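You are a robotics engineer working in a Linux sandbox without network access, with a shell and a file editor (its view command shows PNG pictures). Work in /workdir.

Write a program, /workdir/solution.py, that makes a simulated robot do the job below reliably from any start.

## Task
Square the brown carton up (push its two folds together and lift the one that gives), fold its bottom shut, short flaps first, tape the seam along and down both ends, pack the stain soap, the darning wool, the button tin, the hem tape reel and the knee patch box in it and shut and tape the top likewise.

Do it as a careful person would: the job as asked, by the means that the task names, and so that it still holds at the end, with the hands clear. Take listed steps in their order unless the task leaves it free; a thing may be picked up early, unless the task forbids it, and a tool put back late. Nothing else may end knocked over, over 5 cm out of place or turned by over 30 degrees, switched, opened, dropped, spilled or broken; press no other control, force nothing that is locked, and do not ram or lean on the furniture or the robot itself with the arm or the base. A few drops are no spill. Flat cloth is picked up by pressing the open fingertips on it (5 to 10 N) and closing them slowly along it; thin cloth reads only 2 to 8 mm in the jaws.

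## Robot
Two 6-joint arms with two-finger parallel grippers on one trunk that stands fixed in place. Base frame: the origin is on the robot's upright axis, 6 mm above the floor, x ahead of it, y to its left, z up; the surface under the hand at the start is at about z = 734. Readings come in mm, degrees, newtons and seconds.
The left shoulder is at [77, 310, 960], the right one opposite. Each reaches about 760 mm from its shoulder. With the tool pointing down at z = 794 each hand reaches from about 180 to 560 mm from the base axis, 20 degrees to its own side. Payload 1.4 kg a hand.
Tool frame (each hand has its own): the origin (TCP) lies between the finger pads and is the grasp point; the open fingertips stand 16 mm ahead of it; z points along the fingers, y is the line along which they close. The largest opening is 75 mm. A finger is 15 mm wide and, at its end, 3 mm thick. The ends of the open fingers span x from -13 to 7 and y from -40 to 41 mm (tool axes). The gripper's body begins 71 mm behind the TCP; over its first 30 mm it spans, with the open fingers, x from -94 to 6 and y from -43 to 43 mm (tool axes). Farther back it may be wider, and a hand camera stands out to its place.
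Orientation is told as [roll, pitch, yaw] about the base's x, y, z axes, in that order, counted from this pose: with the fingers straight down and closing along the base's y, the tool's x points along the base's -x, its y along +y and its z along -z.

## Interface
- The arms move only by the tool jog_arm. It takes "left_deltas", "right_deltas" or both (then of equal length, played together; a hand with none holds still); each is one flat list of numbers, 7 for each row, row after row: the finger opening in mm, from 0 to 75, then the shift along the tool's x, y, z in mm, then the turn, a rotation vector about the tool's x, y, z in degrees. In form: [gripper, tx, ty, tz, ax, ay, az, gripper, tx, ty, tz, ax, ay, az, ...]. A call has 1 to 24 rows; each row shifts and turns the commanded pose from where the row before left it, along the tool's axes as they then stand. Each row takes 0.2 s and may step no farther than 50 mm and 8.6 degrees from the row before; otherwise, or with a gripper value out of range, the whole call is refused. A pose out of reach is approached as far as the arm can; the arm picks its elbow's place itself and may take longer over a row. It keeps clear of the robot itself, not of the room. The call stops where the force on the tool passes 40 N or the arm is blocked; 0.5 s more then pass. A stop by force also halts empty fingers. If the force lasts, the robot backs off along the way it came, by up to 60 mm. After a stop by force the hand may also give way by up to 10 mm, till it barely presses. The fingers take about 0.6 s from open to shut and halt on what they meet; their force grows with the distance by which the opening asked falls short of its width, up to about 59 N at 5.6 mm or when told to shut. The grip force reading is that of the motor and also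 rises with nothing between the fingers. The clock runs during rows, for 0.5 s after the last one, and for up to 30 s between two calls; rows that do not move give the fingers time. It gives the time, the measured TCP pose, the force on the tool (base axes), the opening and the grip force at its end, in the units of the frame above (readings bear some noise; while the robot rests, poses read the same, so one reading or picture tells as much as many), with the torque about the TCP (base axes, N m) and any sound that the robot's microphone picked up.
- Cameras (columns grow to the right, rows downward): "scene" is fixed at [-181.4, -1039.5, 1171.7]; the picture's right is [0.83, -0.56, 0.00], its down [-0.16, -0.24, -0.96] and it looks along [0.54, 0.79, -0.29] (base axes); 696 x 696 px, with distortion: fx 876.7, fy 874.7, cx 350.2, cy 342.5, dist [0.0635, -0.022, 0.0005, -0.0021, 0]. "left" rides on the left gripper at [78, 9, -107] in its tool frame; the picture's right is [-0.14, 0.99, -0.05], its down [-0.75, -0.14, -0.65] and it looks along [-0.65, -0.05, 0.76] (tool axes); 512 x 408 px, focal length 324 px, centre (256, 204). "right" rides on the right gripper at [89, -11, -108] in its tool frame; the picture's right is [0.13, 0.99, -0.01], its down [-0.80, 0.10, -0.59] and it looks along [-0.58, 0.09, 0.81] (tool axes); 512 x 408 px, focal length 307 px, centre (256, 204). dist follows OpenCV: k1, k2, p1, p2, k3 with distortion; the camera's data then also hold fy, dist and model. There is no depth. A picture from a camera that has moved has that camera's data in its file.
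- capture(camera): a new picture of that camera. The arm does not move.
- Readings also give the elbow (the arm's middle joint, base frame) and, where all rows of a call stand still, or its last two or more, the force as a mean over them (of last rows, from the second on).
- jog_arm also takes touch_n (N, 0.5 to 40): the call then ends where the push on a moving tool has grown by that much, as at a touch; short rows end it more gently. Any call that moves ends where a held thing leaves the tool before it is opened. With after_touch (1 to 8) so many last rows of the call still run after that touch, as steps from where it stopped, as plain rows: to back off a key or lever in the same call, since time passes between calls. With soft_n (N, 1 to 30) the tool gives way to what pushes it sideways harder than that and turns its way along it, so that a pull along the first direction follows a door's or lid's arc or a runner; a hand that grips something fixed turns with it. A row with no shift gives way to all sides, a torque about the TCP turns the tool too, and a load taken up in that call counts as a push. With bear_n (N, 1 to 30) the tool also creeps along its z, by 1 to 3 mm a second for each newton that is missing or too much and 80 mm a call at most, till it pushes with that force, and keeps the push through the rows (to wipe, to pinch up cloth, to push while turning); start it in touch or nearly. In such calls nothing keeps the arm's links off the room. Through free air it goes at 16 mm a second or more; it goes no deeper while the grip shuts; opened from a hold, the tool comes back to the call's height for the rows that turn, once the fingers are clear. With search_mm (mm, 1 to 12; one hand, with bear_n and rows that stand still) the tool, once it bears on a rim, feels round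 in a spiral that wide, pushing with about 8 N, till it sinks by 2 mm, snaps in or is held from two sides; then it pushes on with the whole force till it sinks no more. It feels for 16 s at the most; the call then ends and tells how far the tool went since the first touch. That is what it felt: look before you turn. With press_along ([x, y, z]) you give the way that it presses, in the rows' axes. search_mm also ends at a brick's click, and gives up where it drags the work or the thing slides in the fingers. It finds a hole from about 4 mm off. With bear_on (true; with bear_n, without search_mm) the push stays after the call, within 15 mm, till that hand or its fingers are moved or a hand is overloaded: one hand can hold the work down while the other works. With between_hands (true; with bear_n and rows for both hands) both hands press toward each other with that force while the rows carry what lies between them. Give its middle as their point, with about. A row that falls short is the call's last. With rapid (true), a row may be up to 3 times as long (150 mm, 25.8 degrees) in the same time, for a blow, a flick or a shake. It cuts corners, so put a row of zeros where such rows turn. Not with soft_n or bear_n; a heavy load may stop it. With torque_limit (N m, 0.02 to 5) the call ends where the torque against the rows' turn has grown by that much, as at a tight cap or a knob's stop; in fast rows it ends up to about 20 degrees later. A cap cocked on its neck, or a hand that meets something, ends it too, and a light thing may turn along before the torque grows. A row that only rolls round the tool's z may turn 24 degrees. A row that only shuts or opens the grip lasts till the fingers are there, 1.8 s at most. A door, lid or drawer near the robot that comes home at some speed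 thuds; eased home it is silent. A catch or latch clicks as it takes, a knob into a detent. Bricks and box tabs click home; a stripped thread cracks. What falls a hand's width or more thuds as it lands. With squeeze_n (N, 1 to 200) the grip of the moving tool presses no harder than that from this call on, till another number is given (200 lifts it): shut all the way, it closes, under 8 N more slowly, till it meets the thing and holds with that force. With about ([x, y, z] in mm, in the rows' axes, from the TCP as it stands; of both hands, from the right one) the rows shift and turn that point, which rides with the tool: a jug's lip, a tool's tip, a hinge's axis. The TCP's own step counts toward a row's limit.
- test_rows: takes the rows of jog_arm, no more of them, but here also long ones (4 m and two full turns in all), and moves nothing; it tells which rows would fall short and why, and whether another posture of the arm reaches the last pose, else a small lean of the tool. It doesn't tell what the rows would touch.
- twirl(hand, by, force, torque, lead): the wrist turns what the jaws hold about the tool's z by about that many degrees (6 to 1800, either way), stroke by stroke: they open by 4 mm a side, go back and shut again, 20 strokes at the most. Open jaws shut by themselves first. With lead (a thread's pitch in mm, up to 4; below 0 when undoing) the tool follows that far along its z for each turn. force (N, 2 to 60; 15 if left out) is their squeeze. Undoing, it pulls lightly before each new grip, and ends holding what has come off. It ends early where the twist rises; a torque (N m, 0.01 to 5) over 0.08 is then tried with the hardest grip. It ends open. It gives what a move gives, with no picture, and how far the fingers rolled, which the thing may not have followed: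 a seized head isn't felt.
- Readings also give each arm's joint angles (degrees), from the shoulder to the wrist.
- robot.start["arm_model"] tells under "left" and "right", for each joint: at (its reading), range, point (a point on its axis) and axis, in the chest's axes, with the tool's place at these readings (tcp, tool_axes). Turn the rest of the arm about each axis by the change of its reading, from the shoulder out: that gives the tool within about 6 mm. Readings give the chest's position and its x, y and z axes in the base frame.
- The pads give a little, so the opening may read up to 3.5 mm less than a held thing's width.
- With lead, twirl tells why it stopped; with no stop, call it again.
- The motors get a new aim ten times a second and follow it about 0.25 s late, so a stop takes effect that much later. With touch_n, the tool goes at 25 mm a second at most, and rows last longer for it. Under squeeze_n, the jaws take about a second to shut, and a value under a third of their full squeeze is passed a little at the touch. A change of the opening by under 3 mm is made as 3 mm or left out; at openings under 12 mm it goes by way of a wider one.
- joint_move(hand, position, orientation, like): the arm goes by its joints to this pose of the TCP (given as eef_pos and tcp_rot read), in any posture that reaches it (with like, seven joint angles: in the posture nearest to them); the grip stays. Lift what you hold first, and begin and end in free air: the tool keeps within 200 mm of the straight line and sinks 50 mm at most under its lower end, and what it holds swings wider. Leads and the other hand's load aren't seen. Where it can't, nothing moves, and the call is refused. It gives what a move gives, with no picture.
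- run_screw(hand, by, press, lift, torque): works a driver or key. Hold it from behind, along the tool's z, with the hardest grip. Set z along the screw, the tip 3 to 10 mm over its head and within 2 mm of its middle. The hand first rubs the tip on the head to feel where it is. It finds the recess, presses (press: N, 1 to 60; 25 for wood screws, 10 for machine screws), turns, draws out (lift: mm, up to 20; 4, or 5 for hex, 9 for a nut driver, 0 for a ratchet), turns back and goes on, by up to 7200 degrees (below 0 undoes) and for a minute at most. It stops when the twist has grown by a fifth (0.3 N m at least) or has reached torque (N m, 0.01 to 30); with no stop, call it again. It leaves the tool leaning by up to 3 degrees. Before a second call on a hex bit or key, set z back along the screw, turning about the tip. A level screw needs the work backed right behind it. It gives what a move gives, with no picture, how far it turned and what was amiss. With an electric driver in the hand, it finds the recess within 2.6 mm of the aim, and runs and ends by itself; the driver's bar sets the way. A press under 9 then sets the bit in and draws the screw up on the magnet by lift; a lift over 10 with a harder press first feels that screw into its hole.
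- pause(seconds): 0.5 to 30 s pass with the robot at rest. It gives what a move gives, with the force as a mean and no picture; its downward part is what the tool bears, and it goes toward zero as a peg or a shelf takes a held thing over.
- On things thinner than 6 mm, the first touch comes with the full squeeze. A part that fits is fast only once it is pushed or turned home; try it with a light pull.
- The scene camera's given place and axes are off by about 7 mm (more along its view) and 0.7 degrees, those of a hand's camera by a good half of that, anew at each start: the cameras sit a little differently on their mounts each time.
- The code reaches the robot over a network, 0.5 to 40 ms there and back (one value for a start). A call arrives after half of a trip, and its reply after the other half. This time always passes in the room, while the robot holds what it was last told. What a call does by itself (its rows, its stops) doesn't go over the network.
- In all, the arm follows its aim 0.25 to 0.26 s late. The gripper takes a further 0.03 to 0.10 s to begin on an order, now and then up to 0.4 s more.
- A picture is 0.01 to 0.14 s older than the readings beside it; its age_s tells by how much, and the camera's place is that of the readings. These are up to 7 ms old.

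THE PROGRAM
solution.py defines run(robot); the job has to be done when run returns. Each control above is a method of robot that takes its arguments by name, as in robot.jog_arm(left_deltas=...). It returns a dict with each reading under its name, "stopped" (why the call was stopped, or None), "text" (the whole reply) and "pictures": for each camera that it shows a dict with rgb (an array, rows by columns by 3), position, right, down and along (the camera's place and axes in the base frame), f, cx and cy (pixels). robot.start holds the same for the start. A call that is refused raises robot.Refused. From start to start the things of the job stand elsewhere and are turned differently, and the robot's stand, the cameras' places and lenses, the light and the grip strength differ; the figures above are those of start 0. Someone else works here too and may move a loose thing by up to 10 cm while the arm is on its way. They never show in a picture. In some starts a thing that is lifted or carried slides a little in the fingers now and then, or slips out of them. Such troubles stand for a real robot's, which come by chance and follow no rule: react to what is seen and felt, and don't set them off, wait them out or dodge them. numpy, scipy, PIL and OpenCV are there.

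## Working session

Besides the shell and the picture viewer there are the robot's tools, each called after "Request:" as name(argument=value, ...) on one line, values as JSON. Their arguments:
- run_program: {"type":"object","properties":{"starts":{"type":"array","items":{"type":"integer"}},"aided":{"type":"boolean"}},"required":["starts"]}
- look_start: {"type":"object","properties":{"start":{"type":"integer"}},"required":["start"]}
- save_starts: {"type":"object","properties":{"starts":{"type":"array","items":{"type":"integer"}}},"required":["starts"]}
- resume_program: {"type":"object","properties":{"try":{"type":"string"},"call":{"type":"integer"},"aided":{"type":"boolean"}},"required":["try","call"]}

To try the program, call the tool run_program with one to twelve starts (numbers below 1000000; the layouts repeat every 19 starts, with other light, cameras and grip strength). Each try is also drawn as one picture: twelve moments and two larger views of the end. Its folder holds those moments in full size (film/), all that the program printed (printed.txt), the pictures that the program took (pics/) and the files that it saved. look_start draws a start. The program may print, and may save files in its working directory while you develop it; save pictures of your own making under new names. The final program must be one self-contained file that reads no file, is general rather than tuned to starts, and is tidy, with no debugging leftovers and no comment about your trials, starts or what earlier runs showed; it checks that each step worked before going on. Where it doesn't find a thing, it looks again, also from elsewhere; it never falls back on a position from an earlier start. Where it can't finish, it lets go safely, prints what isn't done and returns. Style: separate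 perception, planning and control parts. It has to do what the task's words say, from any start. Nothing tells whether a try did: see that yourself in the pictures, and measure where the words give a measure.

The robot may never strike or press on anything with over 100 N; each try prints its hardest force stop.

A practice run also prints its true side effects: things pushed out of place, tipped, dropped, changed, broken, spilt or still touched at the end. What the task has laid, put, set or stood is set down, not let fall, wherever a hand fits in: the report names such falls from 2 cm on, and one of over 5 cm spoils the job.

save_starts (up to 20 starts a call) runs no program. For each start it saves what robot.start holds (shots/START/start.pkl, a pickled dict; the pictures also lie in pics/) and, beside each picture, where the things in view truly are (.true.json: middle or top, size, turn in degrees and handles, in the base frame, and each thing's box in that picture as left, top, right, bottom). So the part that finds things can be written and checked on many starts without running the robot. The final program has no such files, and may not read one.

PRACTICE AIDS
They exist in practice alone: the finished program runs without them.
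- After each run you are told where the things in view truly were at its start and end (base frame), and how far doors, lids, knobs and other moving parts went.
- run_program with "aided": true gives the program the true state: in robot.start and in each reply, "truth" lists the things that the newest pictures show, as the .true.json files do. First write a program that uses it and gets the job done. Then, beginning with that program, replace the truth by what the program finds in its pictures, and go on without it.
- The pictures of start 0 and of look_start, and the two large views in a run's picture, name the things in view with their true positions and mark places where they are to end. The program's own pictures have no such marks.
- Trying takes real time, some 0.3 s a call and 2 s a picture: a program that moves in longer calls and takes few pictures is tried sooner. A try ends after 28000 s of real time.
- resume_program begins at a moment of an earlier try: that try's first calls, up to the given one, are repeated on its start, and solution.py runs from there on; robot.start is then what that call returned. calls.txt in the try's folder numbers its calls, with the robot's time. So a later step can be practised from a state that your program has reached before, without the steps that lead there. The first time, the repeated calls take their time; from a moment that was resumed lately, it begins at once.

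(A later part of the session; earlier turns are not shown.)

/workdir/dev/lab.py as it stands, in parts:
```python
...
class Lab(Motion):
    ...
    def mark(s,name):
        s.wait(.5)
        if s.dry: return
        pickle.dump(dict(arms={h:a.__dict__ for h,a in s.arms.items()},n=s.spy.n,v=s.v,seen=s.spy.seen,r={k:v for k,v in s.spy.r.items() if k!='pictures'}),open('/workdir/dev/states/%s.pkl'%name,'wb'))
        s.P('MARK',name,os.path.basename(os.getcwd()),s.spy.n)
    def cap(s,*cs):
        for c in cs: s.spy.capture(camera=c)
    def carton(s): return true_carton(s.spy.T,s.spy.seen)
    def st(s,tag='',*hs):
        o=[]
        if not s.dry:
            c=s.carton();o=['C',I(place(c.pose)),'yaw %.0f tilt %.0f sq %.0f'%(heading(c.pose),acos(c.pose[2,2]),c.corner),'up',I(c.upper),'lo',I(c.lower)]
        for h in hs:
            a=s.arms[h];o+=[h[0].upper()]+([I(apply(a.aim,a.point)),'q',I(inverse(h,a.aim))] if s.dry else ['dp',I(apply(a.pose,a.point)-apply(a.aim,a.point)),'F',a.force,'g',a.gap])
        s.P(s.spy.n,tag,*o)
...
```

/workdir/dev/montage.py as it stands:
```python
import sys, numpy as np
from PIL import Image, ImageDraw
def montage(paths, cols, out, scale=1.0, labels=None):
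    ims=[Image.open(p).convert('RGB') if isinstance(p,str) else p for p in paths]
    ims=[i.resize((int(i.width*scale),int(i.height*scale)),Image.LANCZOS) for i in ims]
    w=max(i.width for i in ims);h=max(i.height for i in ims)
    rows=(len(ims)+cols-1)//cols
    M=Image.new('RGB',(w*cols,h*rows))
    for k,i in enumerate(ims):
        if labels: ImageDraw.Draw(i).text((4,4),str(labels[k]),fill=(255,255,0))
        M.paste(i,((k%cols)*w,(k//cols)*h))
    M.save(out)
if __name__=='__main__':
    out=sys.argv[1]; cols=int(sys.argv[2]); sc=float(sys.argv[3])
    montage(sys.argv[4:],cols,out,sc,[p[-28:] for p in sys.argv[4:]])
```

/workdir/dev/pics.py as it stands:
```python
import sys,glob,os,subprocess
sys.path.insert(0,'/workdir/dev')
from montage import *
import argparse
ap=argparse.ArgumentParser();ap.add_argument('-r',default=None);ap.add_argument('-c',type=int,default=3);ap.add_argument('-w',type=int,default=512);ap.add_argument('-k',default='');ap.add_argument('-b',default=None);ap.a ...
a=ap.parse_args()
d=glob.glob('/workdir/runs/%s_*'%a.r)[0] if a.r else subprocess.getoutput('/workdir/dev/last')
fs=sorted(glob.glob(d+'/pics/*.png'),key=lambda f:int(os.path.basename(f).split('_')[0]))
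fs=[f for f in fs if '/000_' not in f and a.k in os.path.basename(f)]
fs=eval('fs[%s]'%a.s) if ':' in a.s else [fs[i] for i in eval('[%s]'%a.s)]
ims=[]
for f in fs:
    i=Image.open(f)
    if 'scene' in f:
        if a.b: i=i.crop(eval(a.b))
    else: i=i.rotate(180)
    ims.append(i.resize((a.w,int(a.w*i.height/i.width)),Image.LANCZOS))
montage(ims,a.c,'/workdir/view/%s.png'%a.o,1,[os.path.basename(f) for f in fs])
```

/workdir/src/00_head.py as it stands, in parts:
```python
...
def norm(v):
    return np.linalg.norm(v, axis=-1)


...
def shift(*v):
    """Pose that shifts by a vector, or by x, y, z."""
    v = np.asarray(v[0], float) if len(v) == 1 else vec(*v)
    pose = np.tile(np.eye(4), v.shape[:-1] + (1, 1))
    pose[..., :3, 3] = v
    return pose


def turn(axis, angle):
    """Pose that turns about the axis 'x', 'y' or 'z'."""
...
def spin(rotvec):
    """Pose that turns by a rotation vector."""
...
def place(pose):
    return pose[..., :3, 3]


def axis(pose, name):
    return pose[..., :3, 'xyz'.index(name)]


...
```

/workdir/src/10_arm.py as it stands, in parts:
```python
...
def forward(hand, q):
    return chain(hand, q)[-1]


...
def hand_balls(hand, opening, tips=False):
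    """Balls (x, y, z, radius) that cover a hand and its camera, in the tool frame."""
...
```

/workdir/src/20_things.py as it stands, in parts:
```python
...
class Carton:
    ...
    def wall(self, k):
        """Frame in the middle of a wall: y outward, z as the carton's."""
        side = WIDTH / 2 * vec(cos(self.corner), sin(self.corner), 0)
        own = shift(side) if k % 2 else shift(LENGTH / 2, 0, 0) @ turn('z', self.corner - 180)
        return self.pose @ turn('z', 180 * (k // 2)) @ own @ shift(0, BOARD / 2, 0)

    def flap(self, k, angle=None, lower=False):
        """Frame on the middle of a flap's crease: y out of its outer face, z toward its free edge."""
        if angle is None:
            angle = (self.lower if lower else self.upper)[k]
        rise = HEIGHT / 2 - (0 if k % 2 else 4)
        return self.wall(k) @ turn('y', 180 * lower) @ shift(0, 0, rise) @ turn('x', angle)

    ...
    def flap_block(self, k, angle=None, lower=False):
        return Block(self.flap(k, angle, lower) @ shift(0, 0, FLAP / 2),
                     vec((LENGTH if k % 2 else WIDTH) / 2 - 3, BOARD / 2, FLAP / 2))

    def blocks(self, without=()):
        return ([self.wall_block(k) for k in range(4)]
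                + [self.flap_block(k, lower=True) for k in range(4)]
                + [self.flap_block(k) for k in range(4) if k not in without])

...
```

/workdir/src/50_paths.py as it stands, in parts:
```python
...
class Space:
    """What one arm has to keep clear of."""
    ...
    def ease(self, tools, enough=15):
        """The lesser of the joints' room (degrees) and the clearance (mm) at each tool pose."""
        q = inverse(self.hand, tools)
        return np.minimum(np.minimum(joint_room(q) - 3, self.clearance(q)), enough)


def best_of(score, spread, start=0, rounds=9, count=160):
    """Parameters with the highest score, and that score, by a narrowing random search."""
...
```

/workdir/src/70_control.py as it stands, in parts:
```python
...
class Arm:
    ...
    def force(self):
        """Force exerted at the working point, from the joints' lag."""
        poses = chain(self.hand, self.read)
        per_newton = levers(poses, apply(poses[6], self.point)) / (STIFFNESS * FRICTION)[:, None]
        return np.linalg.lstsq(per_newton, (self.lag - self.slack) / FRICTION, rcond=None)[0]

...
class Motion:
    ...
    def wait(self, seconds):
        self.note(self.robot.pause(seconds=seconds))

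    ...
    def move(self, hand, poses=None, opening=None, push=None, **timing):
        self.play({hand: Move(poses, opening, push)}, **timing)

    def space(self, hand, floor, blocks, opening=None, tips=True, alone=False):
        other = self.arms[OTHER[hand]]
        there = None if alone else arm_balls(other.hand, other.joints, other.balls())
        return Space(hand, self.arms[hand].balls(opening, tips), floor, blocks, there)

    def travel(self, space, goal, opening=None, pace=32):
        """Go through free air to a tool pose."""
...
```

```bash
cd /workdir; cat $(dev/last)/log.txt; python3 dev/pics.py -b 80,120,500,500 -c 4 -w 380
```

```text
50  C [ 434 -187  874] yaw -88 tilt 0 sq 80 up [0 1 0 1] lo [0 1 1 0]
pinch right 0 14.30387279969624 [ 0.  23.2] 180
54 pinched C [ 434 -186  874] yaw -88 tilt 0 sq 80 up [0 1 0 1] lo [0 1 1 1] R dp [-1  0 -3] F [-0.2  0.1  1.2] g 2.6
55  C [ 435 -184  874] yaw -88 tilt 0 sq 80 up [9 1 0 1] lo [0 1 1 1] R dp [ 0  1 -3] F [-0.7  0.1 -0. ] g 2.6
56  C [ 435 -183  874] yaw -88 tilt 0 sq 80 up [19 -1  0  1] lo [0 1 1 1] R dp [ 0  2 -3] F [-0.8  0.3  0.5] g 2.6
57  C [ 435 -182  874] yaw -88 tilt 0 sq 80 up [29 -3  0  1] lo [0 1 1 1] R dp [ 0  4 -2] F [-0.5  0.3 -0. ] g 2.6
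58  C [ 435 -182  874] yaw -88 tilt 0 sq 80 up [40 -5  0  1] lo [0 1 1 1] R dp [ 0  4 -3] F [ 0.1 -0.2 -1.3] g 2.6
62 free C [ 439 -178  874] yaw -89 tilt 0 sq 82 up [17 -2  0  1] lo [0 1 1 1] R dp [ 1  0 -2] F [-0.6  0.2  1. ] g 39.7
MARK p0 025_start7 63
press right 0 14.275752572192333 [   4.5   23.5 -270.7   10.3    9.5    0.2   -2.5]
67 32 ff2.0 C [ 441 -163  874] yaw -89 tilt 0 sq 80 up [23 -2  0  1] lo [0 1 1 1] R dp [1 5 0] F [-0.4  0.9 -0.1] g 19.8
68 47 ff2.0 C [ 443 -156  874] yaw -88 tilt 0 sq 80 up [28 -3  0  1] lo [0 1 1 1] R dp [2 4 2] F [-0.2  0.9 -0.4] g 19.8
69 61 ff2.0 C [ 444 -145  874] yaw -88 tilt 0 sq 80 up [32 -3  0  1] lo [0 1 1 1] R dp [0 3 4] F [ 0.3  0.7 -1.6] g 19.8
70 76 ff2.0 C [ 450 -110  874] yaw -87 tilt 0 sq 81 up [23 -2  0  1] lo [0 1 2 1] R dp [-1  1  1] F [ 0.4  0.4 -1.1] g 19.8
71 91 ff2.0 C [ 450 -110  874] yaw -87 tilt 0 sq 81 up [32 -3  0  1] lo [0 1 2 1] R dp [0 0 5] F [ 0.4  0.2 -1. ] g 19.8
72 106 ff2.0 C [ 450 -110  874] yaw -87 tilt 0 sq 81 up [39 -4  0  1] lo [0 1 2 1] R dp [ 0  3 11] F [ 0.4 -1.2 -3.3] g 19.8
73 120 ff3.5 C [ 451 -110  874] yaw -88 tilt 0 sq 82 up [48 -5  0  1] lo [0 2 2 0] R dp [ 0  3 14] F [ 0.6 -2.4 -5.7] g 19.8
74 135 ff6.1 C [ 458 -117  880] yaw -91 tilt 3 sq 86 up [59 -3  0  1] lo [ 0  3  2 -1] R dp [ 2 -6 18] F [ 0.  -3.6 -7.6] g 19.8
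76 noff C [ 458 -120  882] yaw -91 tilt 4 sq 86 up [61 -2  0  1] lo [ 0  3  2 -1] R dp [  1 -12  18] F [ 0.6  1.1 -4.2] g 19.8
78 back C [ 457 -106  874] yaw -91 tilt 0 sq 86 up [30 -2  0  1] lo [ 0  3  2 -1]
79 10s C [ 457 -106  874] yaw -91 tilt 0 sq 86 up [30 -2  0  1] lo [ 0  3  2 -1]
MARK s0 025_start7 80
pinch right 2 13.759483441280516 [ 11.6 -29.8] 0
```

```bash
cd /workdir; cat > dev/f2.py <<'E'
from lab import *
def fold_plan(b,h,c,k,top,mid=48,r=56):
    a0=c.upper[k];best=None
    def gap(A): return np.interp(A,[mid,mid+12],[3,40])
    for flip in(0,180):
        side=1 if flip==0 else -1
        def poses(x,A,out=0,g=None,flip=flip,side=side,rel=None):
            A=np.asarray(A,float);x=x[...,None,:];grip=turn('y',180+x[...,1])@turn('z',flip)
            R=c.flap(k,np.minimum(A,mid))@grip;R[...,:3,3]=0
            R=spin(x[...,2:5]*np.interp(A if rel is None else rel,[mid,min(top,115)],[0,1])[...,None])@R
            p=place(c.flap(k,A)@shift(x[...,0],1.5,r+out))
            return shift(p)@R@shift(-TIP-side*Y*(gap(A) if g is None else g+0*A)[...,None]/2)
        A1=np.linspace(a0,mid,3);A2=np.linspace(mid+12,top,5);B=b.fixed+c.blocks([k])
        s1=b.space(h,b.tz,B,4,tips=False,alone=True);s2=b.space(h,b.tz,B,40,tips=False,alone=True)
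        own=Space(h,np.array([v for v in hand_balls(h,40,True) if v[1]*side<0 or v[2]<-50]),0,[c.flap_block(k,A2)])
        def score(x):
            P=poses(x,A2)
            return np.min(np.c_[s1.ease(poses(x,A1)),s2.ease(poses(x,[a0],35,3)),s2.ease(P),own.ease(P)*2],1)-.02*abs(x[:,0])-.03*abs(x[:,1])-np.maximum(abs(x[:,0])-50,0)-.02*norm(x[:,2:]-x0[2:])
        x0=np.r_[0,0,-mid*axis(c.flap(k),'x')]
        x,s=best_of(score,[25,25,15,15,25],x0)
        if best is None or s>best[0]: best=(s,x,poses)
    return (*best,gap)
def fold(b,h,k,top=135,mid=48):
    c=b.carton();s,x,poses,gap=fold_plan(b,h,c,k,top);b.P('fold',h,k,s,x);a0=c.upper[k];arm=b.arms[h]
    b.travel(b.space(h,b.tz,b.fixed+b.gun+c.blocks(),40),poses(x,[a0],35)[0],40)
    b.move(h,poses(x,[a0]),pace=8);b.move(h,opening=0,rows=4,rest=2);b.st('pinched',h)
    b.move(h,poses(x,np.linspace(a0,mid,6)[1:]),push=-3*Z,pace=6,rest=1);b.st('bent',h)
    A=np.r_[mid,np.linspace(mid+12,top,6)]
    for a,a1 in zip(A,A[1:]):
        S=np.linspace(a,a1,7)[1:];F=np.clip(-arm.force[2]+.5,3,14)
        b.move(h,poses(x,S),gap(S),push=-F*Z,pace=8);b.st('%.0f ff%.1f'%(a1,F),h)
    b.cap('scene');b.move(h,push=0*Z,rows=3);b.st('noff',h)
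    S=np.linspace(top,.5*top,6);b.move(h,np.r_[poses(x,S,g=40,rel=S*0+top),shift(30*Z)@poses(x,S[-1:],g=40,rel=[top])],pace=6);b.st('back');b.wait(10);b.st('10s')
def run(robot):
    b=Lab(robot,'stood');b.st()
    fold(b,'right',0);b.mark('s0')
    fold(b,'right',2);b.mark('s2')
E
time python3 dev/lab.py f2 stood | cut -c1-100; dev/use f2
```

```text
50 
fold right 0 12.476738792823209 [24.5 26.8 58.3 14.6  7.7]
54 pinched R [ 414 -296  977] q [ 2  0 14 50 -4  9]
56 bent R [ 420 -254  958] q [ 29  26  -2  70 -53  27]
57 60 ff3.0 R [ 421 -232  938] q [ 29  25  -1  65 -43  24]
58 75 ff3.0 R [ 421 -224  928] q [ 24  21   1  60 -29  18]
59 90 ff3.0 R [ 420 -220  918] q [ 19  18   4  56 -15  12]
60 105 ff3.0 R [ 420 -221  908] q [12 18  6 53  0  6]
61 120 ff3.0 R [ 418 -227  898] q [ 6 19  8 52 10  2]
62 135 ff3.0 R [ 417 -235  886] q [ 5 19 10 50 10  1]
64 noff R [ 417 -235  886] q [ 5 19 10 50 10  1]
65 back
66 10s
fold right 2 7.367738891052533 [  9.1 -22.8 -62.    7.5  10.9]
70 pinched R [439 -76 977] q [ 34  27 -22  67 -15  39]
72 bent R [ 433 -118  958] q [ 9  4 31 13 33 41]
73 60 ff3.0 R [ 431 -140  938] q [10  6 26 23 25 31]
74 75 ff3.0 R [ 430 -148  929] q [14  9 18 34 13 26]
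75 90 ff3.0 R [ 431 -152  919] q [20 14 11 43  0 23]
76 105 ff3.0 R [ 432 -150  910] q [ 26  21   2  51 -12  22]
77 120 ff3.0 R [ 433 -145  899] q [ 30  27  -4  56 -20  23]
78 135 ff3.0 R [ 434 -136  887] q [ 31  29  -4  54 -21  24]
80 noff R [ 434 -136  887] q [ 31  29  -4  54 -21  24]
81 back
82 10s
real	0m3.657s
user	0m3.562s
sys	0m0.188s
```

Request:
resume_program(try="018_start7", call=50, aided=true)

```text
start 7: the program ran to its end; ended at 179 s after 33 calls; force stops 0; side effects: none; picture: runs/026_start7/film.png
truly, at the start (base frame, mm): brown carton middle [497.0, -123.0, 749.0], turned -88.0 degrees; stain soap middle [374.0, 167.0, 768.0], turned 13.0 degrees; brown carton inside top [452.0, -125.0, 826.0], turned -88.0 degrees; darning wool middle [472.0, 114.0, 774.0], turned 96.0 degrees; button tin middle [396.0, 86.0, 767.0], turned 166.0 degrees; hem tape reel middle [459.0, 180.0, 768.0], turned -138.0 degrees; knee patch box middle [573.0, 154.0, 765.0], turned 73.0 degrees; brown carton left bottom flap middle [411.0, -91.0, 756.0], turned to 0.0 degrees (shut 90.0, open 0.0); brown carton front bottom flap middle [408.0, -126.0, 749.0], turned to 0.0 degrees (shut 90.0, open 0.0); brown carton left wall middle [495.0, -88.0, 756.0], turned to 2.0 degrees (shut 90.0, open 0.0); brown carton back bottom flap middle [413.0, -276.0, 759.0], turned to 0.0 degrees (shut 90.0, open 0.0); brown carton right bottom flap middle [418.0, -311.0, 752.0], turned to -0.0 degrees (shut 90.0, open 0.0); brown carton back wall middle [502.0, -273.0, 759.0], turned to 178.0 degrees (shut 90.0, open 0.0); brown carton left top flap middle [580.0, -85.0, 756.0], turned to 0.0 degrees (shut 90.0, open 0.0); brown carton front top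 flap middle [585.0, -120.0, 749.0], turned to 0.0 degrees (shut 90.0, open 0.0); brown carton right wall middle [503.0, -308.0, 752.0], turned to 2.0 degrees (shut 90.0, open 0.0)
truly, at the end (base frame, mm): brown carton middle [336.0, -175.0, 874.0], turned -92.0 degrees; stain soap middle [374.0, 167.0, 768.0], turned 13.0 degrees; brown carton inside top [413.0, -177.0, 919.0], turned -92.0 degrees; darning wool middle [472.0, 114.0, 774.0], turned 96.0 degrees; button tin middle [396.0, 86.0, 767.0], turned 166.0 degrees; knee patch box middle [573.0, 154.0, 765.0], turned 73.0 degrees; brown carton left bottom flap middle [414.0, -85.0, 958.0], turned to 15.8 degrees (shut 90.0, open 0.0); brown carton front bottom flap middle [335.0, -175.0, 963.0], turned to -1.5 degrees (shut 90.0, open 0.0); brown carton left wall middle [415.0, -75.0, 874.0], turned to 82.9 degrees (shut 90.0, open 0.0); brown carton back bottom flap middle [489.0, -198.0, 963.0], turned to -1.6 degrees (shut 90.0, open 0.0); brown carton back wall middle [488.0, -198.0, 874.0], turned to 97.1 degrees (shut 90.0, open 0.0); brown carton right bottom flap middle [410.0, -286.0, 957.0], turned to 19.5 degrees (shut 90.0, open 0.0); brown carton left top flap middle [415.0, -75.0, 789.0], turned to 1.2 degrees (shut 90.0, open 0.0); brown carton front top flap middle [335.0, -175.0, 785.0], turned to -1.3 degrees (shut 90.0, open 0.0); brown carton right wall middle [409.0, -298.0, 874.0], turned to 82.9 degrees (shut 90.0, open 0.0); brown carton back top flap middle [487.0, -198.0, 785.0], turned to 1.6 degrees (shut 90.0, open 0.0)
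truly, parts that move: brown carton left bottom flap turns from 90 (shut) to 0 (open) degrees: 0 at the start, -0.3 to 46.2 on the way, 15.8 at the end; brown carton front bottom flap turns from 90 (shut) to 0 (open) degrees: 0 at the start, -4.7 to 1.1 on the way, -1.5 at the end; brown carton left wall turns from 90 (shut) to 0 (open) degrees: 2 at the start, 2 to 85.2 on the way, 82.9 at the end; brown carton back bottom flap turns from 90 (shut) to 0 (open) degrees: 0 at the start, -5.9 to 1 on the way, -1.6 at the end; brown carton right bottom flap turns from 90 (shut) to 0 (open) degrees: -0 at the start, -0.4 to 51.5 on the way, 19.5 at the end; brown carton back wall turns from 90 (shut) to 0 (open) degrees: 178 at the start, 94.8 to 178 on the way, 97.1 at the end; brown carton left top flap turns from 90 (shut) to 0 (open) degrees: 0 at the start, 0 to 1.4 on the way, 1.2 at the end; brown carton front top flap turns from 90 (shut) to 0 (open) degrees: 0 at the start, -4.5 to 1 on the way, -1.3 at the end
```

```bash
cd /workdir; cat $(dev/last)/log.txt; python3 dev/pics.py -b 80,120,500,500 -c 4 -w 380
```

```text
50  C [ 434 -187  874] yaw -88 tilt 0 sq 80 up [0 1 0 1] lo [0 1 1 0]
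fold right 0 12.476738792823209 [24.5 26.8 58.3 14.6  7.7]
54 pinched C [ 434 -186  874] yaw -88 tilt 0 sq 80 up [0 1 0 1] lo [0 1 1 1] R dp [-2  0  0] F [ 0.2 -0.  -0.2] g 2.6
56 bent C [ 440 -182  874] yaw -89 tilt 0 sq 81 up [46 -6  0  1] lo [0 2 1 0] R dp [2 5 0] F [-0.2 -0.6 -1.8] g 2.6
57 60 ff3.0 C [ 440 -180  874] yaw -89 tilt 0 sq 82 up [39 -3  0  1] lo [0 2 1 0] R dp [-1 -9 10] F [ 0.5 -0.1 -7.1] g 40.3
58 75 ff7.6 C [ 440 -179  874] yaw -89 tilt 0 sq 84 up [45 -3  0  1] lo [0 2 1 0] R dp [ -6 -21   5] F [  0.4   2.  -11.2] g 40.6
59 90 ff11.7 C [ 440 -177  874] yaw -89 tilt 0 sq 85 up [52 -2  0  1] lo [0 1 1 1] R dp [ -9 -30   8] F [  1.    2.5 -18.9] g 40.6
60 105 ff14.0 C [ 440 -176  874] yaw -89 tilt 0 sq 85 up [38 -2  0  1] lo [0 2 1 0] R dp [-10 -43   9] F [  1.    5.2 -21.8] g 40.6
61 120 ff14.0 C [ 446 -166  874] yaw -90 tilt 0 sq 83 up [18 -2  0  1] lo [ 0  5  1 -3] R dp [ -8 -31  13] F [  1.8   4.4 -20. ] g 40.0
62 135 ff14.0 C [ 446 -166  874] yaw -90 tilt 0 sq 83 up [16 -2  0  1] lo [ 0  5  1 -3] R dp [ -7 -22  24] F [  3.2   3.8 -24.9] g 39.7
64 noff C [ 448 -165  874] yaw -90 tilt 0 sq 84 up [14 -2  0  1] lo [ 0  5  1 -4] R dp [ -5 -21  26] F [  3.6   4.9 -12.5] g 40.0
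65 back C [ 437 -134  874] yaw -80 tilt 0 sq 83 up [19 -2  0  1] lo [ 0  5  1 -1]
66 10s C [ 437 -134  874] yaw -80 tilt 0 sq 83 up [19 -2  0  1] lo [ 0  5  1 -1]
MARK s0 026_start7 67
fold right 2 8.045440746339217 [  5.9 -24.4 -58.    0.7   7.2]
70 pinched C [ 437 -133  874] yaw -80 tilt 0 sq 83 up [19 -2  0  1] lo [ 0  1  1 -1] R dp [-1 -1 -5] F [-0.4 -0.1  1.7] g 2.6
72 bent C [ 435 -137  874] yaw -79 tilt 0 sq 82 up [19 -2 46 -5] lo [0 1 1 0] R dp [-3 -3 -4] F [ 0.2  0.  -1.1] g 2.6
73 60 ff3.0 C [ 435 -143  874] yaw -79 tilt 0 sq 84 up [19 -2 40 -2] lo [0 1 1 0] R dp [-1  6  5] F [ 1.   0.2 -6.2] g 40.6
74 75 ff6.7 C [ 434 -144  874] yaw -79 tilt 0 sq 84 up [19 -2 40 -2] lo [0 1 1 0] R dp [-2 19  9] F [  1.2  -1.4 -10.5] g 40.6
75 90 ff11.0 C [ 435 -144  874] yaw -79 tilt 0 sq 84 up [19 -2 44 -2] lo [0 1 1 0] R dp [-4 31 10] F [  1.8  -2.8 -15.8] g 40.6
76 105 ff14.0 C [ 436 -157  874] yaw -79 tilt 0 sq 82 up [20 -2 19 -1] lo [0 1 1 0] R dp [-5 30  7] F [  2.   -2.7 -18.3] g 41.0
77 120 ff14.0 C [ 436 -149  880] yaw -79 tilt 4 sq 82 up [20 -2 16 -1] lo [0 1 1 0] R dp [-5 38 23] F [  3.3  -2.7 -18.8] g 41.3
78 135 ff14.0 C [ 434 -119  898] yaw -78 tilt 16 sq 82 up [20 -2 33 -2] lo [0 2 1 0] R dp [-5 63 26] F [  4.1  -5.  -19.6] g 41.3
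80 noff C [ 419 -137  900] yaw -92 tilt 17 sq 82 up [20 -2 35 -3] lo [ 0  2  1 -1] R dp [ 8 51 25] F [ 1.6 -5.8 -4.9] g 40.6
81 back C [ 412 -186  874] yaw -92 tilt 0 sq 83 up [20 -2 16 -2] lo [ 0  2  1 -1]
82 10s C [ 412 -186  874] yaw -92 tilt 0 sq 83 up [20 -2 16 -2] lo [ 0  2  1 -1]
MARK s2 026_start7 83
```

```bash
cd /workdir; cat > dev/f3.py <<'E'
from lab import *
G=14
def fork_plan(b,h,c,k,top):
    a0=c.upper[k];best=None
    for side in(1,-1):
        def poses(x,A,back=0,side=side,like=None):
            A=np.asarray(A,float);x=x[...,None,:];A2=A if like is None else 0*A+like
            al=np.interp(A2,[a0,60,120],[42,58,108])+x[...,3]*np.interp(A2,[60,120],[0,1])+A-A2;r=FLAP-(G-BOARD*cos(np.minimum(al,90)))/sin(np.clip(al,40,90))
            return c.flap(k,A)@shift(x[...,0],BOARD/2,r)@turn('x',-al)@turn('y',180+x[...,1]+x[...,2]*A2/100)@turn('z',90-90*side)@shift(-TIP-side*Y*G/2-back*Z)
        A=np.linspace(a0,top,6);B=b.fixed+c.blocks([k])
        s1=b.space(h,b.tz,B,G,tips=False,alone=True);s2=b.space(h,b.tz,B,40,tips=False,alone=True)
        def score(x): return np.min(np.c_[s1.ease(poses(x,A)),s2.ease(poses(x,[a0],35))],1)-.02*abs(x[:,:3]).sum(1)-.1*abs(x[:,3])-np.maximum(abs(x[:,0])-50,0)
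        x,s=best_of(score,[25,25,15,8])
        if best is None or s>best[0]: best=(s,x,poses)
    return best
def fork(b,h,k,top=125,V=6):
    c=b.carton();s,x,poses=fork_plan(b,h,c,k,top);b.P('fork',h,k,'%.0f'%s,x);a0=c.upper[k];arm=b.arms[h];o=axis(c.wall(k),'y')
    b.travel(b.space(h,b.tz,b.fixed+b.gun+c.blocks(),40),shift(3*Z)@poses(x,[a0],35)[0],40)
    b.move(h,shift(3*Z)@poses(x,[a0]),pace=8);b.move(h,opening=G,rest=3);b.move(h,poses(x,[a0]),push=-V*Z,rows=4);b.st('seat',h)
    A=np.linspace(a0,top,8)
    for a,a1 in zip(A,A[1:]):
        b.move(h,poses(x,np.linspace(a,a1,5)[1:]),push=-V*(Z+o*np.interp(a1,[45,90,130],[.25,0,-.25])),pace=8);b.st('%.0f'%a1,h)
    b.cap('scene');b.move(h,push=0*Z,rows=3);b.st('noff',h)
    S=np.linspace(top,top-50,4);P=poses(x,S,like=top);b.move(h,np.r_[P,shift(25*Z)@P[-1:]],pace=6);b.st('back')
def run(robot):
    b=Lab(robot,'stood');b.st()
    fork(b,'right',0);b.mark('s0')
    fork(b,'right',2);b.wait(20);b.st();b.mark('s2')
E
time python3 dev/lab.py f3 stood | grep -e fork -e seat -e noff; dev/use f3
```

```text
fork right 0 13 [32.6 15.7 -3.7  7.2]
55 seat R [ 406 -291  984] q [-20  11   8  60  44  -1]
64 noff R [ 414 -237  886] q [ 15  22   6  55 -13  21]
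fork right 2 8 [  8.2 -53.5  30.6   4.8]
70 seat R [437 -80 983] q [ 51  32 -13  61 -63  31]
79 noff R [ 430 -134  886] q [20 20 10 41  3 30]
real	0m3.439s
user	0m2.952s
sys	0m0.245s
```

Request:
resume_program(try="018_start7", call=50, aided=true)

```text
start 7: the program crashed; ended at 125 s after 17 calls; force stops 0; side effects: parcel right bottom is still touched; picture: runs/027_start7/film.png
truly, at the start (base frame, mm): brown carton middle [497.0, -123.0, 749.0], turned -88.0 degrees; stain soap middle [374.0, 167.0, 768.0], turned 13.0 degrees; brown carton inside top [452.0, -125.0, 826.0], turned -88.0 degrees; darning wool middle [472.0, 114.0, 774.0], turned 96.0 degrees; button tin middle [396.0, 86.0, 767.0], turned 166.0 degrees; hem tape reel middle [459.0, 180.0, 768.0], turned -138.0 degrees; knee patch box middle [573.0, 154.0, 765.0], turned 73.0 degrees; brown carton left bottom flap middle [411.0, -91.0, 756.0], turned to 0.0 degrees (shut 90.0, open 0.0); brown carton front bottom flap middle [408.0, -126.0, 749.0], turned to 0.0 degrees (shut 90.0, open 0.0); brown carton left wall middle [495.0, -88.0, 756.0], turned to 2.0 degrees (shut 90.0, open 0.0); brown carton back bottom flap middle [413.0, -276.0, 759.0], turned to 0.0 degrees (shut 90.0, open 0.0); brown carton right bottom flap middle [418.0, -311.0, 752.0], turned to -0.0 degrees (shut 90.0, open 0.0); brown carton back wall middle [502.0, -273.0, 759.0], turned to 178.0 degrees (shut 90.0, open 0.0); brown carton left top flap middle [580.0, -85.0, 756.0], turned to 0.0 degrees (shut 90.0, open 0.0); brown carton front top flap middle [585.0, -120.0, 749.0], turned to 0.0 degrees (shut 90.0, open 0.0); brown carton right wall middle [503.0, -308.0, 752.0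], turned to 2.0 degrees (shut 90.0, open 0.0)
truly, at the end (base frame, mm): brown carton middle [399.0, -54.0, 900.0], turned -74.0 degrees; stain soap middle [374.0, 168.0, 768.0], turned 13.0 degrees; brown carton inside top [472.0, -21.0, 938.0], turned -74.0 degrees; darning wool middle [472.0, 114.0, 774.0], turned 96.0 degrees; button tin middle [396.0, 87.0, 767.0], turned 166.0 degrees; knee patch box middle [574.0, 154.0, 765.0], turned 73.0 degrees; brown carton front bottom flap middle [397.0, -27.0, 984.0], turned to 0.2 degrees (shut 90.0, open 0.0); brown carton right bottom flap middle [501.0, -109.0, 1003.0], turned to 29.2 degrees (shut 90.0, open 0.0); brown carton left bottom flap middle [445.0, 80.0, 948.0], turned to 0.0 degrees (shut 90.0, open 0.0); brown carton back bottom flap middle [552.0, -15.0, 984.0], turned to -3.6 degrees (shut 90.0, open 0.0); brown carton right wall middle [505.0, -151.0, 932.0], turned to 78.8 degrees (shut 90.0, open 0.0); brown carton left wall middle [447.0, 55.0, 867.0], turned to 78.8 degrees (shut 90.0, open 0.0); brown carton back wall middle [552.0, -42.0, 900.0], turned to 101.2 degrees (shut 90.0, open 0.0); brown carton left top flap middle [449.0, 27.0, 787.0], turned to 4.9 degrees (shut 90.0, open 0.0); brown carton front top flap middle [400.0, -80.0, 815.0], turned to -1.0 degrees (shut 90.0, open 0.0); brown carton right top flap middle [506.0, -176.0, 851.0], turned to 0.2 degrees (shut 90.0, open 0.0)
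truly, parts that move: brown carton left bottom flap turns from 90 (shut) to 0 (open) degrees: 0 at the start, 0 to 0 on the way, 0 at the end; brown carton front bottom flap turns from 90 (shut) to 0 (open) degrees: 0 at the start, 0 to 1.1 on the way, 0.2 at the end; brown carton left wall turns from 90 (shut) to 0 (open) degrees: 2 at the start, 2 to 79.8 on the way, 78.8 at the end; brown carton back bottom flap turns from 90 (shut) to 0 (open) degrees: 0 at the start, -3.6 to 1 on the way, -3.6 at the end; brown carton right bottom flap turns from 90 (shut) to 0 (open) degrees: -0 at the start, -0.8 to 29.2 on the way, 29.2 at the end; brown carton back wall turns from 90 (shut) to 0 (open) degrees: 178 at the start, 100.2 to 178 on the way, 101.2 at the end; brown carton left top flap turns from 90 (shut) to 0 (open) degrees: 0 at the start, 0 to 4.9 on the way, 4.9 at the end; brown carton front top flap turns from 90 (shut) to 0 (open) degrees: 0 at the start, -1.6 to 1 on the way, -1 at the end
Traceback (most recent call last):
  File "/workdir/dev/f3.py", line 28, in run
    fork(b,'right',2);b.wait(20);b.st();b.mark('s2')
    ~~~~^^^^^^^^^^^^^
  File "/workdir/dev/f3.py", line 18, in fork
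    b.travel(b.space(h,b.tz,b.fixed+b.gun+c.blocks(),40),shift(3*Z)@poses(x,[a0],35)[0],40)
    ~~~~~~~~^^^^^^^^^^^^^^^^^^^^^^^^^^^^^^^^^^^^^^^^^^^^^^^^^^^^^^^^^^^^^^^^^^^^^^^^^^^^^^^
  File "/workdir/src/70_control.py", line 139, in travel
    self.move(hand, forward(hand, np.array(way)), opening, pace=40, rest=1)
    ~~~~~~~~~^^^^^^^^^^^^^^^^^^^^^^^^^^^^^^^^^^^^^^^^^^^^^^^^^^^^^^^^^^^^^^
  File "/workdir/src/70_control.py", line 121, in move
    self.play({hand: Move(poses, opening, push)}, **timing)
    ~~~~~~~~~^^^^^^^^^^^^^^^^^^^^^^^^^^^^^^^^^^^^^^^^^^^^^^
  File "/workdir/src/70_control.py", line 118, in play
    raise Trouble(f"a move was cut short ({reply['stopped'] or 'out of reach'})")
lab.Trouble: a move was cut short (out of reach)
```

```bash
cd /workdir; cat $(dev/last)/log.txt; python3 dev/pics.py -b 80,120,500,500 -c 4 -w 380
```

```text
50  C [ 434 -187  874] yaw -88 tilt 0 sq 80 up [0 1 0 1] lo [0 1 1 0]
fork right 0 13 [32.6 15.7 -3.7  7.2]
55 seat C [ 434 -184  874] yaw -88 tilt 0 sq 80 up [-1  1  0  1] lo [0 1 1 1] R dp [-2  0 -3] F [ 0.2 -0.3 -5.2] g 14.1
56 18 C [ 435 -180  874] yaw -88 tilt 0 sq 77 up [7 1 0 1] lo [0 1 1 0] R dp [-1 -3 -3] F [ 0.7  2.6 -7.3] g 14.1
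57 35 C [ 439 -156  874] yaw -89 tilt 0 sq 75 up [1 0 0 1] lo [0 1 1 0] R dp [ -6   2 -12] F [-0.   0.9 -3.8] g 13.8
58 53 C [ 442 -141  874] yaw -90 tilt 0 sq 74 up [1 0 0 1] lo [0 1 1 0] R dp [-10   4 -15] F [ 0.1  0.3 -0.7] g 13.8
59 71 C [ 445 -131  874] yaw -90 tilt 0 sq 74 up [2 0 0 1] lo [0 1 1 0] R dp [-10   0 -15] F [0.1 0.5 0.8] g 13.8
60 89 C [ 446 -129  874] yaw -89 tilt 0 sq 74 up [2 0 0 1] lo [0 1 1 0] R dp [-10  -3  -8] F [ 0.6  0.4 -2.2] g 13.8
61 107 C [ 446 -129  874] yaw -89 tilt 0 sq 74 up [3 0 0 1] lo [0 1 1 0] R dp [-8 -1 11] F [  2.2  -0.6 -11.5] g 13.8
62 125 C [ 447 -136  880] yaw -89 tilt 3 sq 74 up [10  0  0  1] lo [ 0  3  1 -2] R dp [-5 -3 31] F [  2.9  -1.7 -16. ] g 14.1
64 noff C [ 447 -136  880] yaw -89 tilt 3 sq 74 up [11  0  0  1] lo [ 0  3  1 -1] R dp [-5 -3 29] F [  3.1  -0.3 -11.1] g 13.8
65 back C [ 451 -122  874] yaw -88 tilt 0 sq 76 up [1 0 0 1] lo [ 0  3  1 -1]
MARK s0 027_start7 66
fork right 2 3 [ 20.4 -63.1  38.5   0.2]
  # 67 ['right hand out of reach, approached as far as the arm can: row 17 (row 17: the arm would meet the other arm; short by 21.0 mm and 5.0 degrees)']
```

```bash
cd /workdir; cat > dev/f2.py <<'E'
from lab import *
G=15
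def fold_plan(b,h,c,k,top,mid,r=58):
    a0=c.upper[k];best=None
    def gap(A): return np.interp(A,[mid,mid+1],[3,G])
    for side in(1,-1):
        def poses(x,A,out=0,side=side,like=None):
            A=np.asarray(A,float);x=x[...,None,:];grip=turn('y',180+x[...,1])@turn('z',90-90*side);A2=A if like is None else 0*A+like
            R=c.flap(k,np.minimum(A2,mid))@grip;R[...,:3,3]=0
            R=spin(x[...,2:5]*np.interp(A2,[mid,min(top,110)],[0,1])[...,None])@R
            p=place(c.flap(k,A)@shift(x[...,0],1.5,r+out))
            return shift(p)@R@shift(-TIP-side*Y*gap(A2)[...,None]/2)
        A1=np.linspace(a0,mid,3);A2=np.linspace(mid+8,top,5);B=b.fixed+c.blocks([k])
        s1=b.space(h,b.tz,B,G,tips=False,alone=True)
        own=Space(h,np.array([v for v in hand_balls(h,G) if v[2]<-30]),0,[c.flap_block(k,A2)])
        def score(x):
            P=poses(x,A2)
            return np.min(np.c_[s1.ease(np.concatenate([poses(x,A1),poses(x,[a0],30),P],1)),own.ease(P)*2],1)-.02*abs(x[:,0])-.03*abs(x[:,1])-np.maximum(abs(x[:,0])-50,0)-.02*norm(x[:,2:]-x0[2:])
        x0=np.r_[0,0,-mid*axis(c.flap(k),'x')]
        x,s=best_of(score,[25,25,15,15,25],x0)
        if best is None or s>best[0]: best=(s,x,poses)
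    return best
def fold(b,h,k,top=125,mid=57,V=6):
    c=b.carton();s,x,poses=fold_plan(b,h,c,k,top,mid);b.P('fold',h,k,'%.0f'%s,x);a0=c.upper[k];arm=b.arms[h];o=axis(c.wall(k),'y')
    F=lambda A:-V*(Z*np.interp(A,[0,mid],[.4,1])[:,None]+o*np.interp(A,[20,mid,90,130],[0,.25,0,-.25])[:,None])
    b.travel(b.space(h,b.tz,b.fixed+b.gun+c.blocks(),40),poses(x,[a0],30)[0],40)
    b.move(h,poses(x,[a0]),pace=8);b.move(h,opening=0,rows=4,rest=2);b.st('pinched',h)
    S=np.linspace(a0,mid,6)[1:];b.move(h,poses(x,S),push=F(S),pace=6,rest=1);b.st('bent',h)
    b.move(h,poses(x,[mid+1]),G,rest=2);b.st('open',h)
    A=np.linspace(mid+1,top,6)
    for a,a1 in zip(A,A[1:]):
        S=np.linspace(a,a1,5)[1:];b.move(h,poses(x,S),push=F(S),pace=8);b.st('%.0f'%a1,h)
    b.cap('scene');b.move(h,push=0*Z,rows=3);b.st('noff',h)
    P=poses(x,np.linspace(top,top-45,4),like=top);b.move(h,np.r_[P,shift(20*Z)@P[-1:]],pace=6);b.st('back')
def run(robot):
    b=Lab(robot,'stood');b.st()
    b.travel(b.space('left',b.tz,b.fixed+b.carton().blocks()),forward('left',vec(-15,-25,10,70,0,0)))
    fold(b,'right',0);b.mark('s0')
    fold(b,'right',2);b.wait(20);b.st();b.mark('s2')
E
time python3 dev/lab.py f2 stood | grep -e fold -e bent -e noff; dev/use f2
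```

```text
fold right 0 8 [ 3.1 28.9 59.1 10.7 16.3]
57 bent R [ 442 -250  953] q [ 31  35  -8  73 -61  28]
65 noff R [ 440 -243  889] q [ 7 15 16 39  5 -6]
fold right 2 9 [ 12.7 -23.2 -66.6   8.1   7.4]
72 bent R [ 436 -125  952] q [ 5  5 38 -1 41 45]
80 noff R [ 436 -132  890] q [ 30  27  -1  51 -19  27]
real	0m4.031s
user	0m3.777s
sys	0m0.208s
```

Request:
resume_program(try="018_start7", call=50, aided=true)

```text
start 7: the program crashed; ended at 123 s after 12 calls; force stops 0; side effects: parcel left bottom is still touched; picture: runs/028_start7/film.png
truly, at the start (base frame, mm): brown carton middle [497.0, -123.0, 749.0], turned -88.0 degrees; stain soap middle [374.0, 167.0, 768.0], turned 13.0 degrees; brown carton inside top [452.0, -125.0, 826.0], turned -88.0 degrees; darning wool middle [472.0, 114.0, 774.0], turned 96.0 degrees; button tin middle [396.0, 86.0, 767.0], turned 166.0 degrees; hem tape reel middle [459.0, 180.0, 768.0], turned -138.0 degrees; knee patch box middle [573.0, 154.0, 765.0], turned 73.0 degrees; brown carton left bottom flap middle [411.0, -91.0, 756.0], turned to 0.0 degrees (shut 90.0, open 0.0); brown carton front bottom flap middle [408.0, -126.0, 749.0], turned to 0.0 degrees (shut 90.0, open 0.0); brown carton left wall middle [495.0, -88.0, 756.0], turned to 2.0 degrees (shut 90.0, open 0.0); brown carton back bottom flap middle [413.0, -276.0, 759.0], turned to 0.0 degrees (shut 90.0, open 0.0); brown carton right bottom flap middle [418.0, -311.0, 752.0], turned to -0.0 degrees (shut 90.0, open 0.0); brown carton back wall middle [502.0, -273.0, 759.0], turned to 178.0 degrees (shut 90.0, open 0.0); brown carton left top flap middle [580.0, -85.0, 756.0], turned to 0.0 degrees (shut 90.0, open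 0.0); brown carton front top flap middle [585.0, -120.0, 749.0], turned to 0.0 degrees (shut 90.0, open 0.0); brown carton right wall middle [503.0, -308.0, 752.0], turned to 2.0 degrees (shut 90.0, open 0.0)
truly, at the end (base frame, mm): brown carton middle [389.0, -92.0, 880.0], turned -89.0 degrees; stain soap middle [374.0, 167.0, 768.0], turned 13.0 degrees; brown carton inside top [448.0, -157.0, 895.0], turned -89.0 degrees; darning wool middle [472.0, 114.0, 774.0], turned 96.0 degrees; button tin middle [396.0, 86.0, 767.0], turned 166.0 degrees; hem tape reel middle [459.0, 180.0, 768.0], turned -138.0 degrees; knee patch box middle [573.0, 154.0, 765.0], turned 73.0 degrees; brown carton front bottom flap middle [362.0, -175.0, 898.0], turned to 1.1 degrees (shut 90.0, open 0.0); brown carton back bottom flap middle [508.0, -224.0, 899.0], turned to -1.6 degrees (shut 90.0, open 0.0); brown carton right bottom flap middle [440.0, -207.0, 809.0], turned to 37.5 degrees (shut 90.0, open 0.0); brown carton left bottom flap middle [435.0, -172.0, 1009.0], turned to -3.1 degrees (shut 90.0, open 0.0); brown carton back wall middle [535.0, -141.0, 881.0], turned to 94.0 degrees (shut 90.0, open 0.0); brown carton left wall middle [462.0, -93.0, 990.0], turned to 86.0 degrees (shut 90.0, open 0.0); brown carton right wall middle [463.0, -140.0, 771.0], turned to 86.0 degrees (shut 90.0, open 0.0); brown carton front top flap middle [417.0, -9.0, 863.0], turned to -0.8 degrees (shut 90.0, open 0.0); brown carton back top flap middle [562.0, -58.0, 863.0], turned to 1.3 degrees (shut 90.0, open 0.0)
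truly, parts that move: brown carton left bottom flap turns from 90 (shut) to 0 (open) degrees: 0 at the start, -3.1 to 0 on the way, -3.1 at the end; brown carton front bottom flap turns from 90 (shut) to 0 (open) degrees: 0 at the start, 0 to 1.1 on the way, 1.1 at the end; brown carton left wall turns from 90 (shut) to 0 (open) degrees: 2 at the start, 2 to 86.3 on the way, 86 at the end; brown carton back bottom flap turns from 90 (shut) to 0 (open) degrees: 0 at the start, -6.4 to 1 on the way, -1.6 at the end; brown carton right bottom flap turns from 90 (shut) to 0 (open) degrees: -0 at the start, -0.4 to 67.7 on the way, 37.5 at the end; brown carton back wall turns from 90 (shut) to 0 (open) degrees: 178 at the start, 93.7 to 178 on the way, 94 at the end; brown carton left top flap turns from 90 (shut) to 0 (open) degrees: 0 at the start, 0 to 1.4 on the way, 1.3 at the end; brown carton front top flap turns from 90 (shut) to 0 (open) degrees: 0 at the start, -0.8 to 1 on the way, -0.8 at the end
Traceback (most recent call last):
  File "/workdir/dev/f2.py", line 38, in run
    fold(b,'right',0);b.mark('s0')
    ~~~~^^^^^^^^^^^^^
  File "/workdir/dev/f2.py", line 32, in fold
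    S=np.linspace(a,a1,5)[1:];b.move(h,poses(x,S),push=F(S),pace=8);b.st('%.0f'%a1,h)
                              ~~~~~~^^^^^^^^^^^^^^^^^^^^^^^^^^^^^^^
  File "/workdir/src/70_control.py", line 121, in move
    self.play({hand: Move(poses, opening, push)}, **timing)
    ~~~~~~~~~^^^^^^^^^^^^^^^^^^^^^^^^^^^^^^^^^^^^^^^^^^^^^^
  File "/workdir/src/70_control.py", line 118, in play
    raise Trouble(f"a move was cut short ({reply['stopped'] or 'out of reach'})")
lab.Trouble: a move was cut short (stopped in row 7 (right hand): the held thing left the tool; the commanded pose is now the measured one)
```

```bash
cd /workdir; cat $(dev/last)/log.txt; python3 dev/pics.py -b 80,120,500,500 -c 4 -w 380
```

```text
50  C [ 434 -187  874] yaw -88 tilt 0 sq 80 up [0 1 0 1] lo [0 1 1 0]
fold right 0 8 [20.  31.9 57.3  5.2 -4.6]
55 pinched C [ 434 -187  874] yaw -88 tilt 0 sq 80 up [0 1 0 1] lo [0 1 1 1] R dp [-1 -1 -1] F [-0.   0.3  0.5] g 2.6
57 bent C [ 441 -183  874] yaw -90 tilt 0 sq 83 up [56 -6  0  1] lo [0 2 1 0] R dp [ 2  6 -2] F [ 0.5 -0.3 -6.4] g 2.6
58 open C [ 442 -182  874] yaw -91 tilt 0 sq 84 up [55 -4  0  1] lo [0 2 1 0] R dp [ 0  3 -2] F [ 0.7  0.2 -6.6] g 15.0
59 71 C [ 441 -182  874] yaw -91 tilt 0 sq 84 up [56 -4  0  1] lo [0 2 1 0] R dp [-1 -4  9] F [  1.2  -0.1 -10.1] g 15.4
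60 85 C [ 444 -183  875] yaw -92 tilt 1 sq 86 up [66 -3  0  1] lo [0 2 1 0] R dp [-2 -9 13] F [  2.2  -1.3 -14.7] g 16.6
61 98 C [ 444 -199  887] yaw -92 tilt 8 sq 86 up [68 -3  0  1] lo [0 2 1 0] R dp [ -3 -31  27] F [  4.1   0.8 -22.6] g 17.9
  # 62 ['stopped in row 7 (right hand): the held thing left the tool; the commanded pose is now the measured one']Traceback (most recent call last):
  File "/workdir/dev/pics.py", line 18, in <module>
    montage(ims,a.c,'/workdir/view/%s.png'%a.o,1,[os.path.basename(f) for f in fs])
    ~~~~~~~^^^^^^^^^^^^^^^^^^^^^^^^^^^^^^^^^^^^^^^^^^^^^^^^^^^^^^^^^^^^^^^^^^^^^^^^
  File "/workdir/dev/montage.py", line 6, in montage
    w=max(i.width for i in ims);h=max(i.height for i in ims)
ValueError: max() iterable argument is empty
```

```bash
cd /workdir; python3 - <<'E'
s=open('dev/f2.py').read()
s=s.replace("G=15\n","G=40\n").replace("[mid,mid+1],[3,G]","[mid,mid+1,mid+20],[3,15,G]")
s=s[:s.index("def fold(b")]+'''def fold(b,h,k,top=125,mid=57):
    c=b.carton();s,x,poses,gap=fold_plan(b,h,c,k,top,mid);b.P('fold',h,k,'%.0f'%s,x);a0=c.upper[k];arm=b.arms[h];o=axis(c.wall(k),'y');w=1.4 if k%2 else 1
    way=lambda A:-(Z+o*np.interp(A,[20,mid,90,130],[0,.22,0,-.25])[:,None])
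    b.travel(b.space(h,b.tz,b.fixed+b.gun+c.blocks(),40),poses(x,[a0],30)[0],40)
    b.move(h,poses(x,[a0]),pace=8);b.move(h,opening=0,rows=4,rest=2);b.st('pinched',h)
    S=np.linspace(a0,mid,6)[1:];b.move(h,poses(x,S),push=way(S)*np.linspace(3,7*w,5)[:,None],pace=6,rest=1);b.st('bent',h)
    b.move(h,poses(x,[mid+1]),15,rest=2)
    for i,a in enumerate(np.linspace(mid+1,top,int((top-mid)/5))[1:]):
        V=np.clip(-arm.force[2]+.7,5,20);b.move(h,poses(x,[a]),gap(a),push=V*way([a]),rows=2,pace=12)
        if i%2 or a==top: b.st('%.0f %.0f'%(a,V),h)
        if norm(place(arm.pose)-place(arm.aim))>22: break
    b.cap('scene');b.wait(5);b.st('dwell',h)
    P=poses(x,np.linspace(a,a-45,4)[1:],like=a);b.move(h,np.r_[P,shift(20*Z)@P[-1:]],push=arm.push*vec(.55,.2,0,0)[:,None],pace=6);b.st('back')
'''+s[s.index("def run"):]
s=s.replace("    return best\n","    return (*best,gap)\n").replace("s1.ease(np.concatenate([poses(x,A1),poses(x,[a0],30),P],1))","s0.ease(poses(x,A1)),s1.ease(np.concatenate([poses(x,[a0],30),P],1))").replace("        own=","        s0=b.space(h,b.tz,B,4,tips=False,alone=True);own=")
open('dev/f2.py','w').write(s)
E
time python3 dev/lab.py f2 stood | grep -e fold -e bent -e noff; dev/use f2
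```

```text
fold right 0 8 [ 3.1 29.  62.5 12.  17. ]
57 bent R [ 442 -250  953] q [ 31  35  -8  73 -61  28]
fold right 2 9 [ 14.4 -23.8 -65.7   8.6   5.7]
68 bent R [ 437 -125  952] q [ 5  5 38 -1 41 45]
real	0m4.165s
user	0m3.851s
sys	0m0.213s
```

Request:
resume_program(try="018_start7", call=50, aided=true)

```text
start 7: the program ran to its end; ended at 192 s after 47 calls; force stops 0; side effects: none; picture: runs/029_start7/film.png
truly, at the start (base frame, mm): brown carton middle [497.0, -123.0, 749.0], turned -88.0 degrees; stain soap middle [374.0, 167.0, 768.0], turned 13.0 degrees; brown carton inside top [452.0, -125.0, 826.0], turned -88.0 degrees; darning wool middle [472.0, 114.0, 774.0], turned 96.0 degrees; button tin middle [396.0, 86.0, 767.0], turned 166.0 degrees; hem tape reel middle [459.0, 180.0, 768.0], turned -138.0 degrees; knee patch box middle [573.0, 154.0, 765.0], turned 73.0 degrees; brown carton left bottom flap middle [411.0, -91.0, 756.0], turned to 0.0 degrees (shut 90.0, open 0.0); brown carton front bottom flap middle [408.0, -126.0, 749.0], turned to 0.0 degrees (shut 90.0, open 0.0); brown carton left wall middle [495.0, -88.0, 756.0], turned to 2.0 degrees (shut 90.0, open 0.0); brown carton back bottom flap middle [413.0, -276.0, 759.0], turned to 0.0 degrees (shut 90.0, open 0.0); brown carton right bottom flap middle [418.0, -311.0, 752.0], turned to -0.0 degrees (shut 90.0, open 0.0); brown carton back wall middle [502.0, -273.0, 759.0], turned to 178.0 degrees (shut 90.0, open 0.0); brown carton left top flap middle [580.0, -85.0, 756.0], turned to 0.0 degrees (shut 90.0, open 0.0); brown carton front top flap middle [585.0, -120.0, 749.0], turned to 0.0 degrees (shut 90.0, open 0.0); brown carton right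 wall middle [503.0, -308.0, 752.0], turned to 2.0 degrees (shut 90.0, open 0.0)
truly, at the end (base frame, mm): brown carton middle [358.0, -181.0, 874.0], turned -91.0 degrees; stain soap middle [374.0, 167.0, 768.0], turned 13.0 degrees; darning wool middle [472.0, 114.0, 774.0], turned 96.0 degrees; button tin middle [396.0, 86.0, 767.0], turned 166.0 degrees; knee patch box middle [573.0, 154.0, 765.0], turned 73.0 degrees; brown carton left bottom flap middle [435.0, -111.0, 927.0], turned to 80.8 degrees (shut 90.0, open 0.0); brown carton front bottom flap middle [358.0, -181.0, 963.0], turned to -0.2 degrees (shut 90.0, open 0.0); brown carton back bottom flap middle [513.0, -190.0, 963.0], turned to -1.7 degrees (shut 90.0, open 0.0); brown carton left wall middle [437.0, -74.0, 874.0], turned to 87.4 degrees (shut 90.0, open 0.0); brown carton right bottom flap middle [435.0, -259.0, 925.0], turned to 83.8 degrees (shut 90.0, open 0.0); brown carton back wall middle [512.0, -190.0, 874.0], turned to 92.6 degrees (shut 90.0, open 0.0); brown carton right wall middle [433.0, -297.0, 874.0], turned to 87.4 degrees (shut 90.0, open 0.0); brown carton left top flap middle [437.0, -75.0, 789.0], turned to 1.3 degrees (shut 90.0, open 0.0); brown carton front top flap middle [359.0, -181.0, 785.0], turned to 1.2 degrees (shut 90.0, open 0.0); brown carton back top flap middle [511.0, -190.0, 785.0], turned to 1.1 degrees (shut 90.0, open 0.0); brown carton right top flap middle [432.0, -297.0, 789.0], turned to 0.2 degrees (shut 90.0, open 0.0)
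truly, parts that move: brown carton left bottom flap turns from 90 (shut) to 0 (open) degrees: 0 at the start, -0.2 to 135.8 on the way, 80.8 at the end; brown carton front bottom flap turns from 90 (shut) to 0 (open) degrees: 0 at the start, -0.2 to 1.1 on the way, -0.2 at the end; brown carton left wall turns from 90 (shut) to 0 (open) degrees: 2 at the start, 2 to 89.3 on the way, 87.4 at the end; brown carton back bottom flap turns from 90 (shut) to 0 (open) degrees: 0 at the start, -6.5 to 1 on the way, -1.7 at the end; brown carton right bottom flap turns from 90 (shut) to 0 (open) degrees: -0 at the start, -0.4 to 140.9 on the way, 83.8 at the end; brown carton back wall turns from 90 (shut) to 0 (open) degrees: 178 at the start, 90.7 to 178 on the way, 92.6 at the end; brown carton left top flap turns from 90 (shut) to 0 (open) degrees: 0 at the start, 0 to 1.4 on the way, 1.3 at the end; brown carton front top flap turns from 90 (shut) to 0 (open) degrees: 0 at the start, 0 to 2.7 on the way, 1.2 at the end
```

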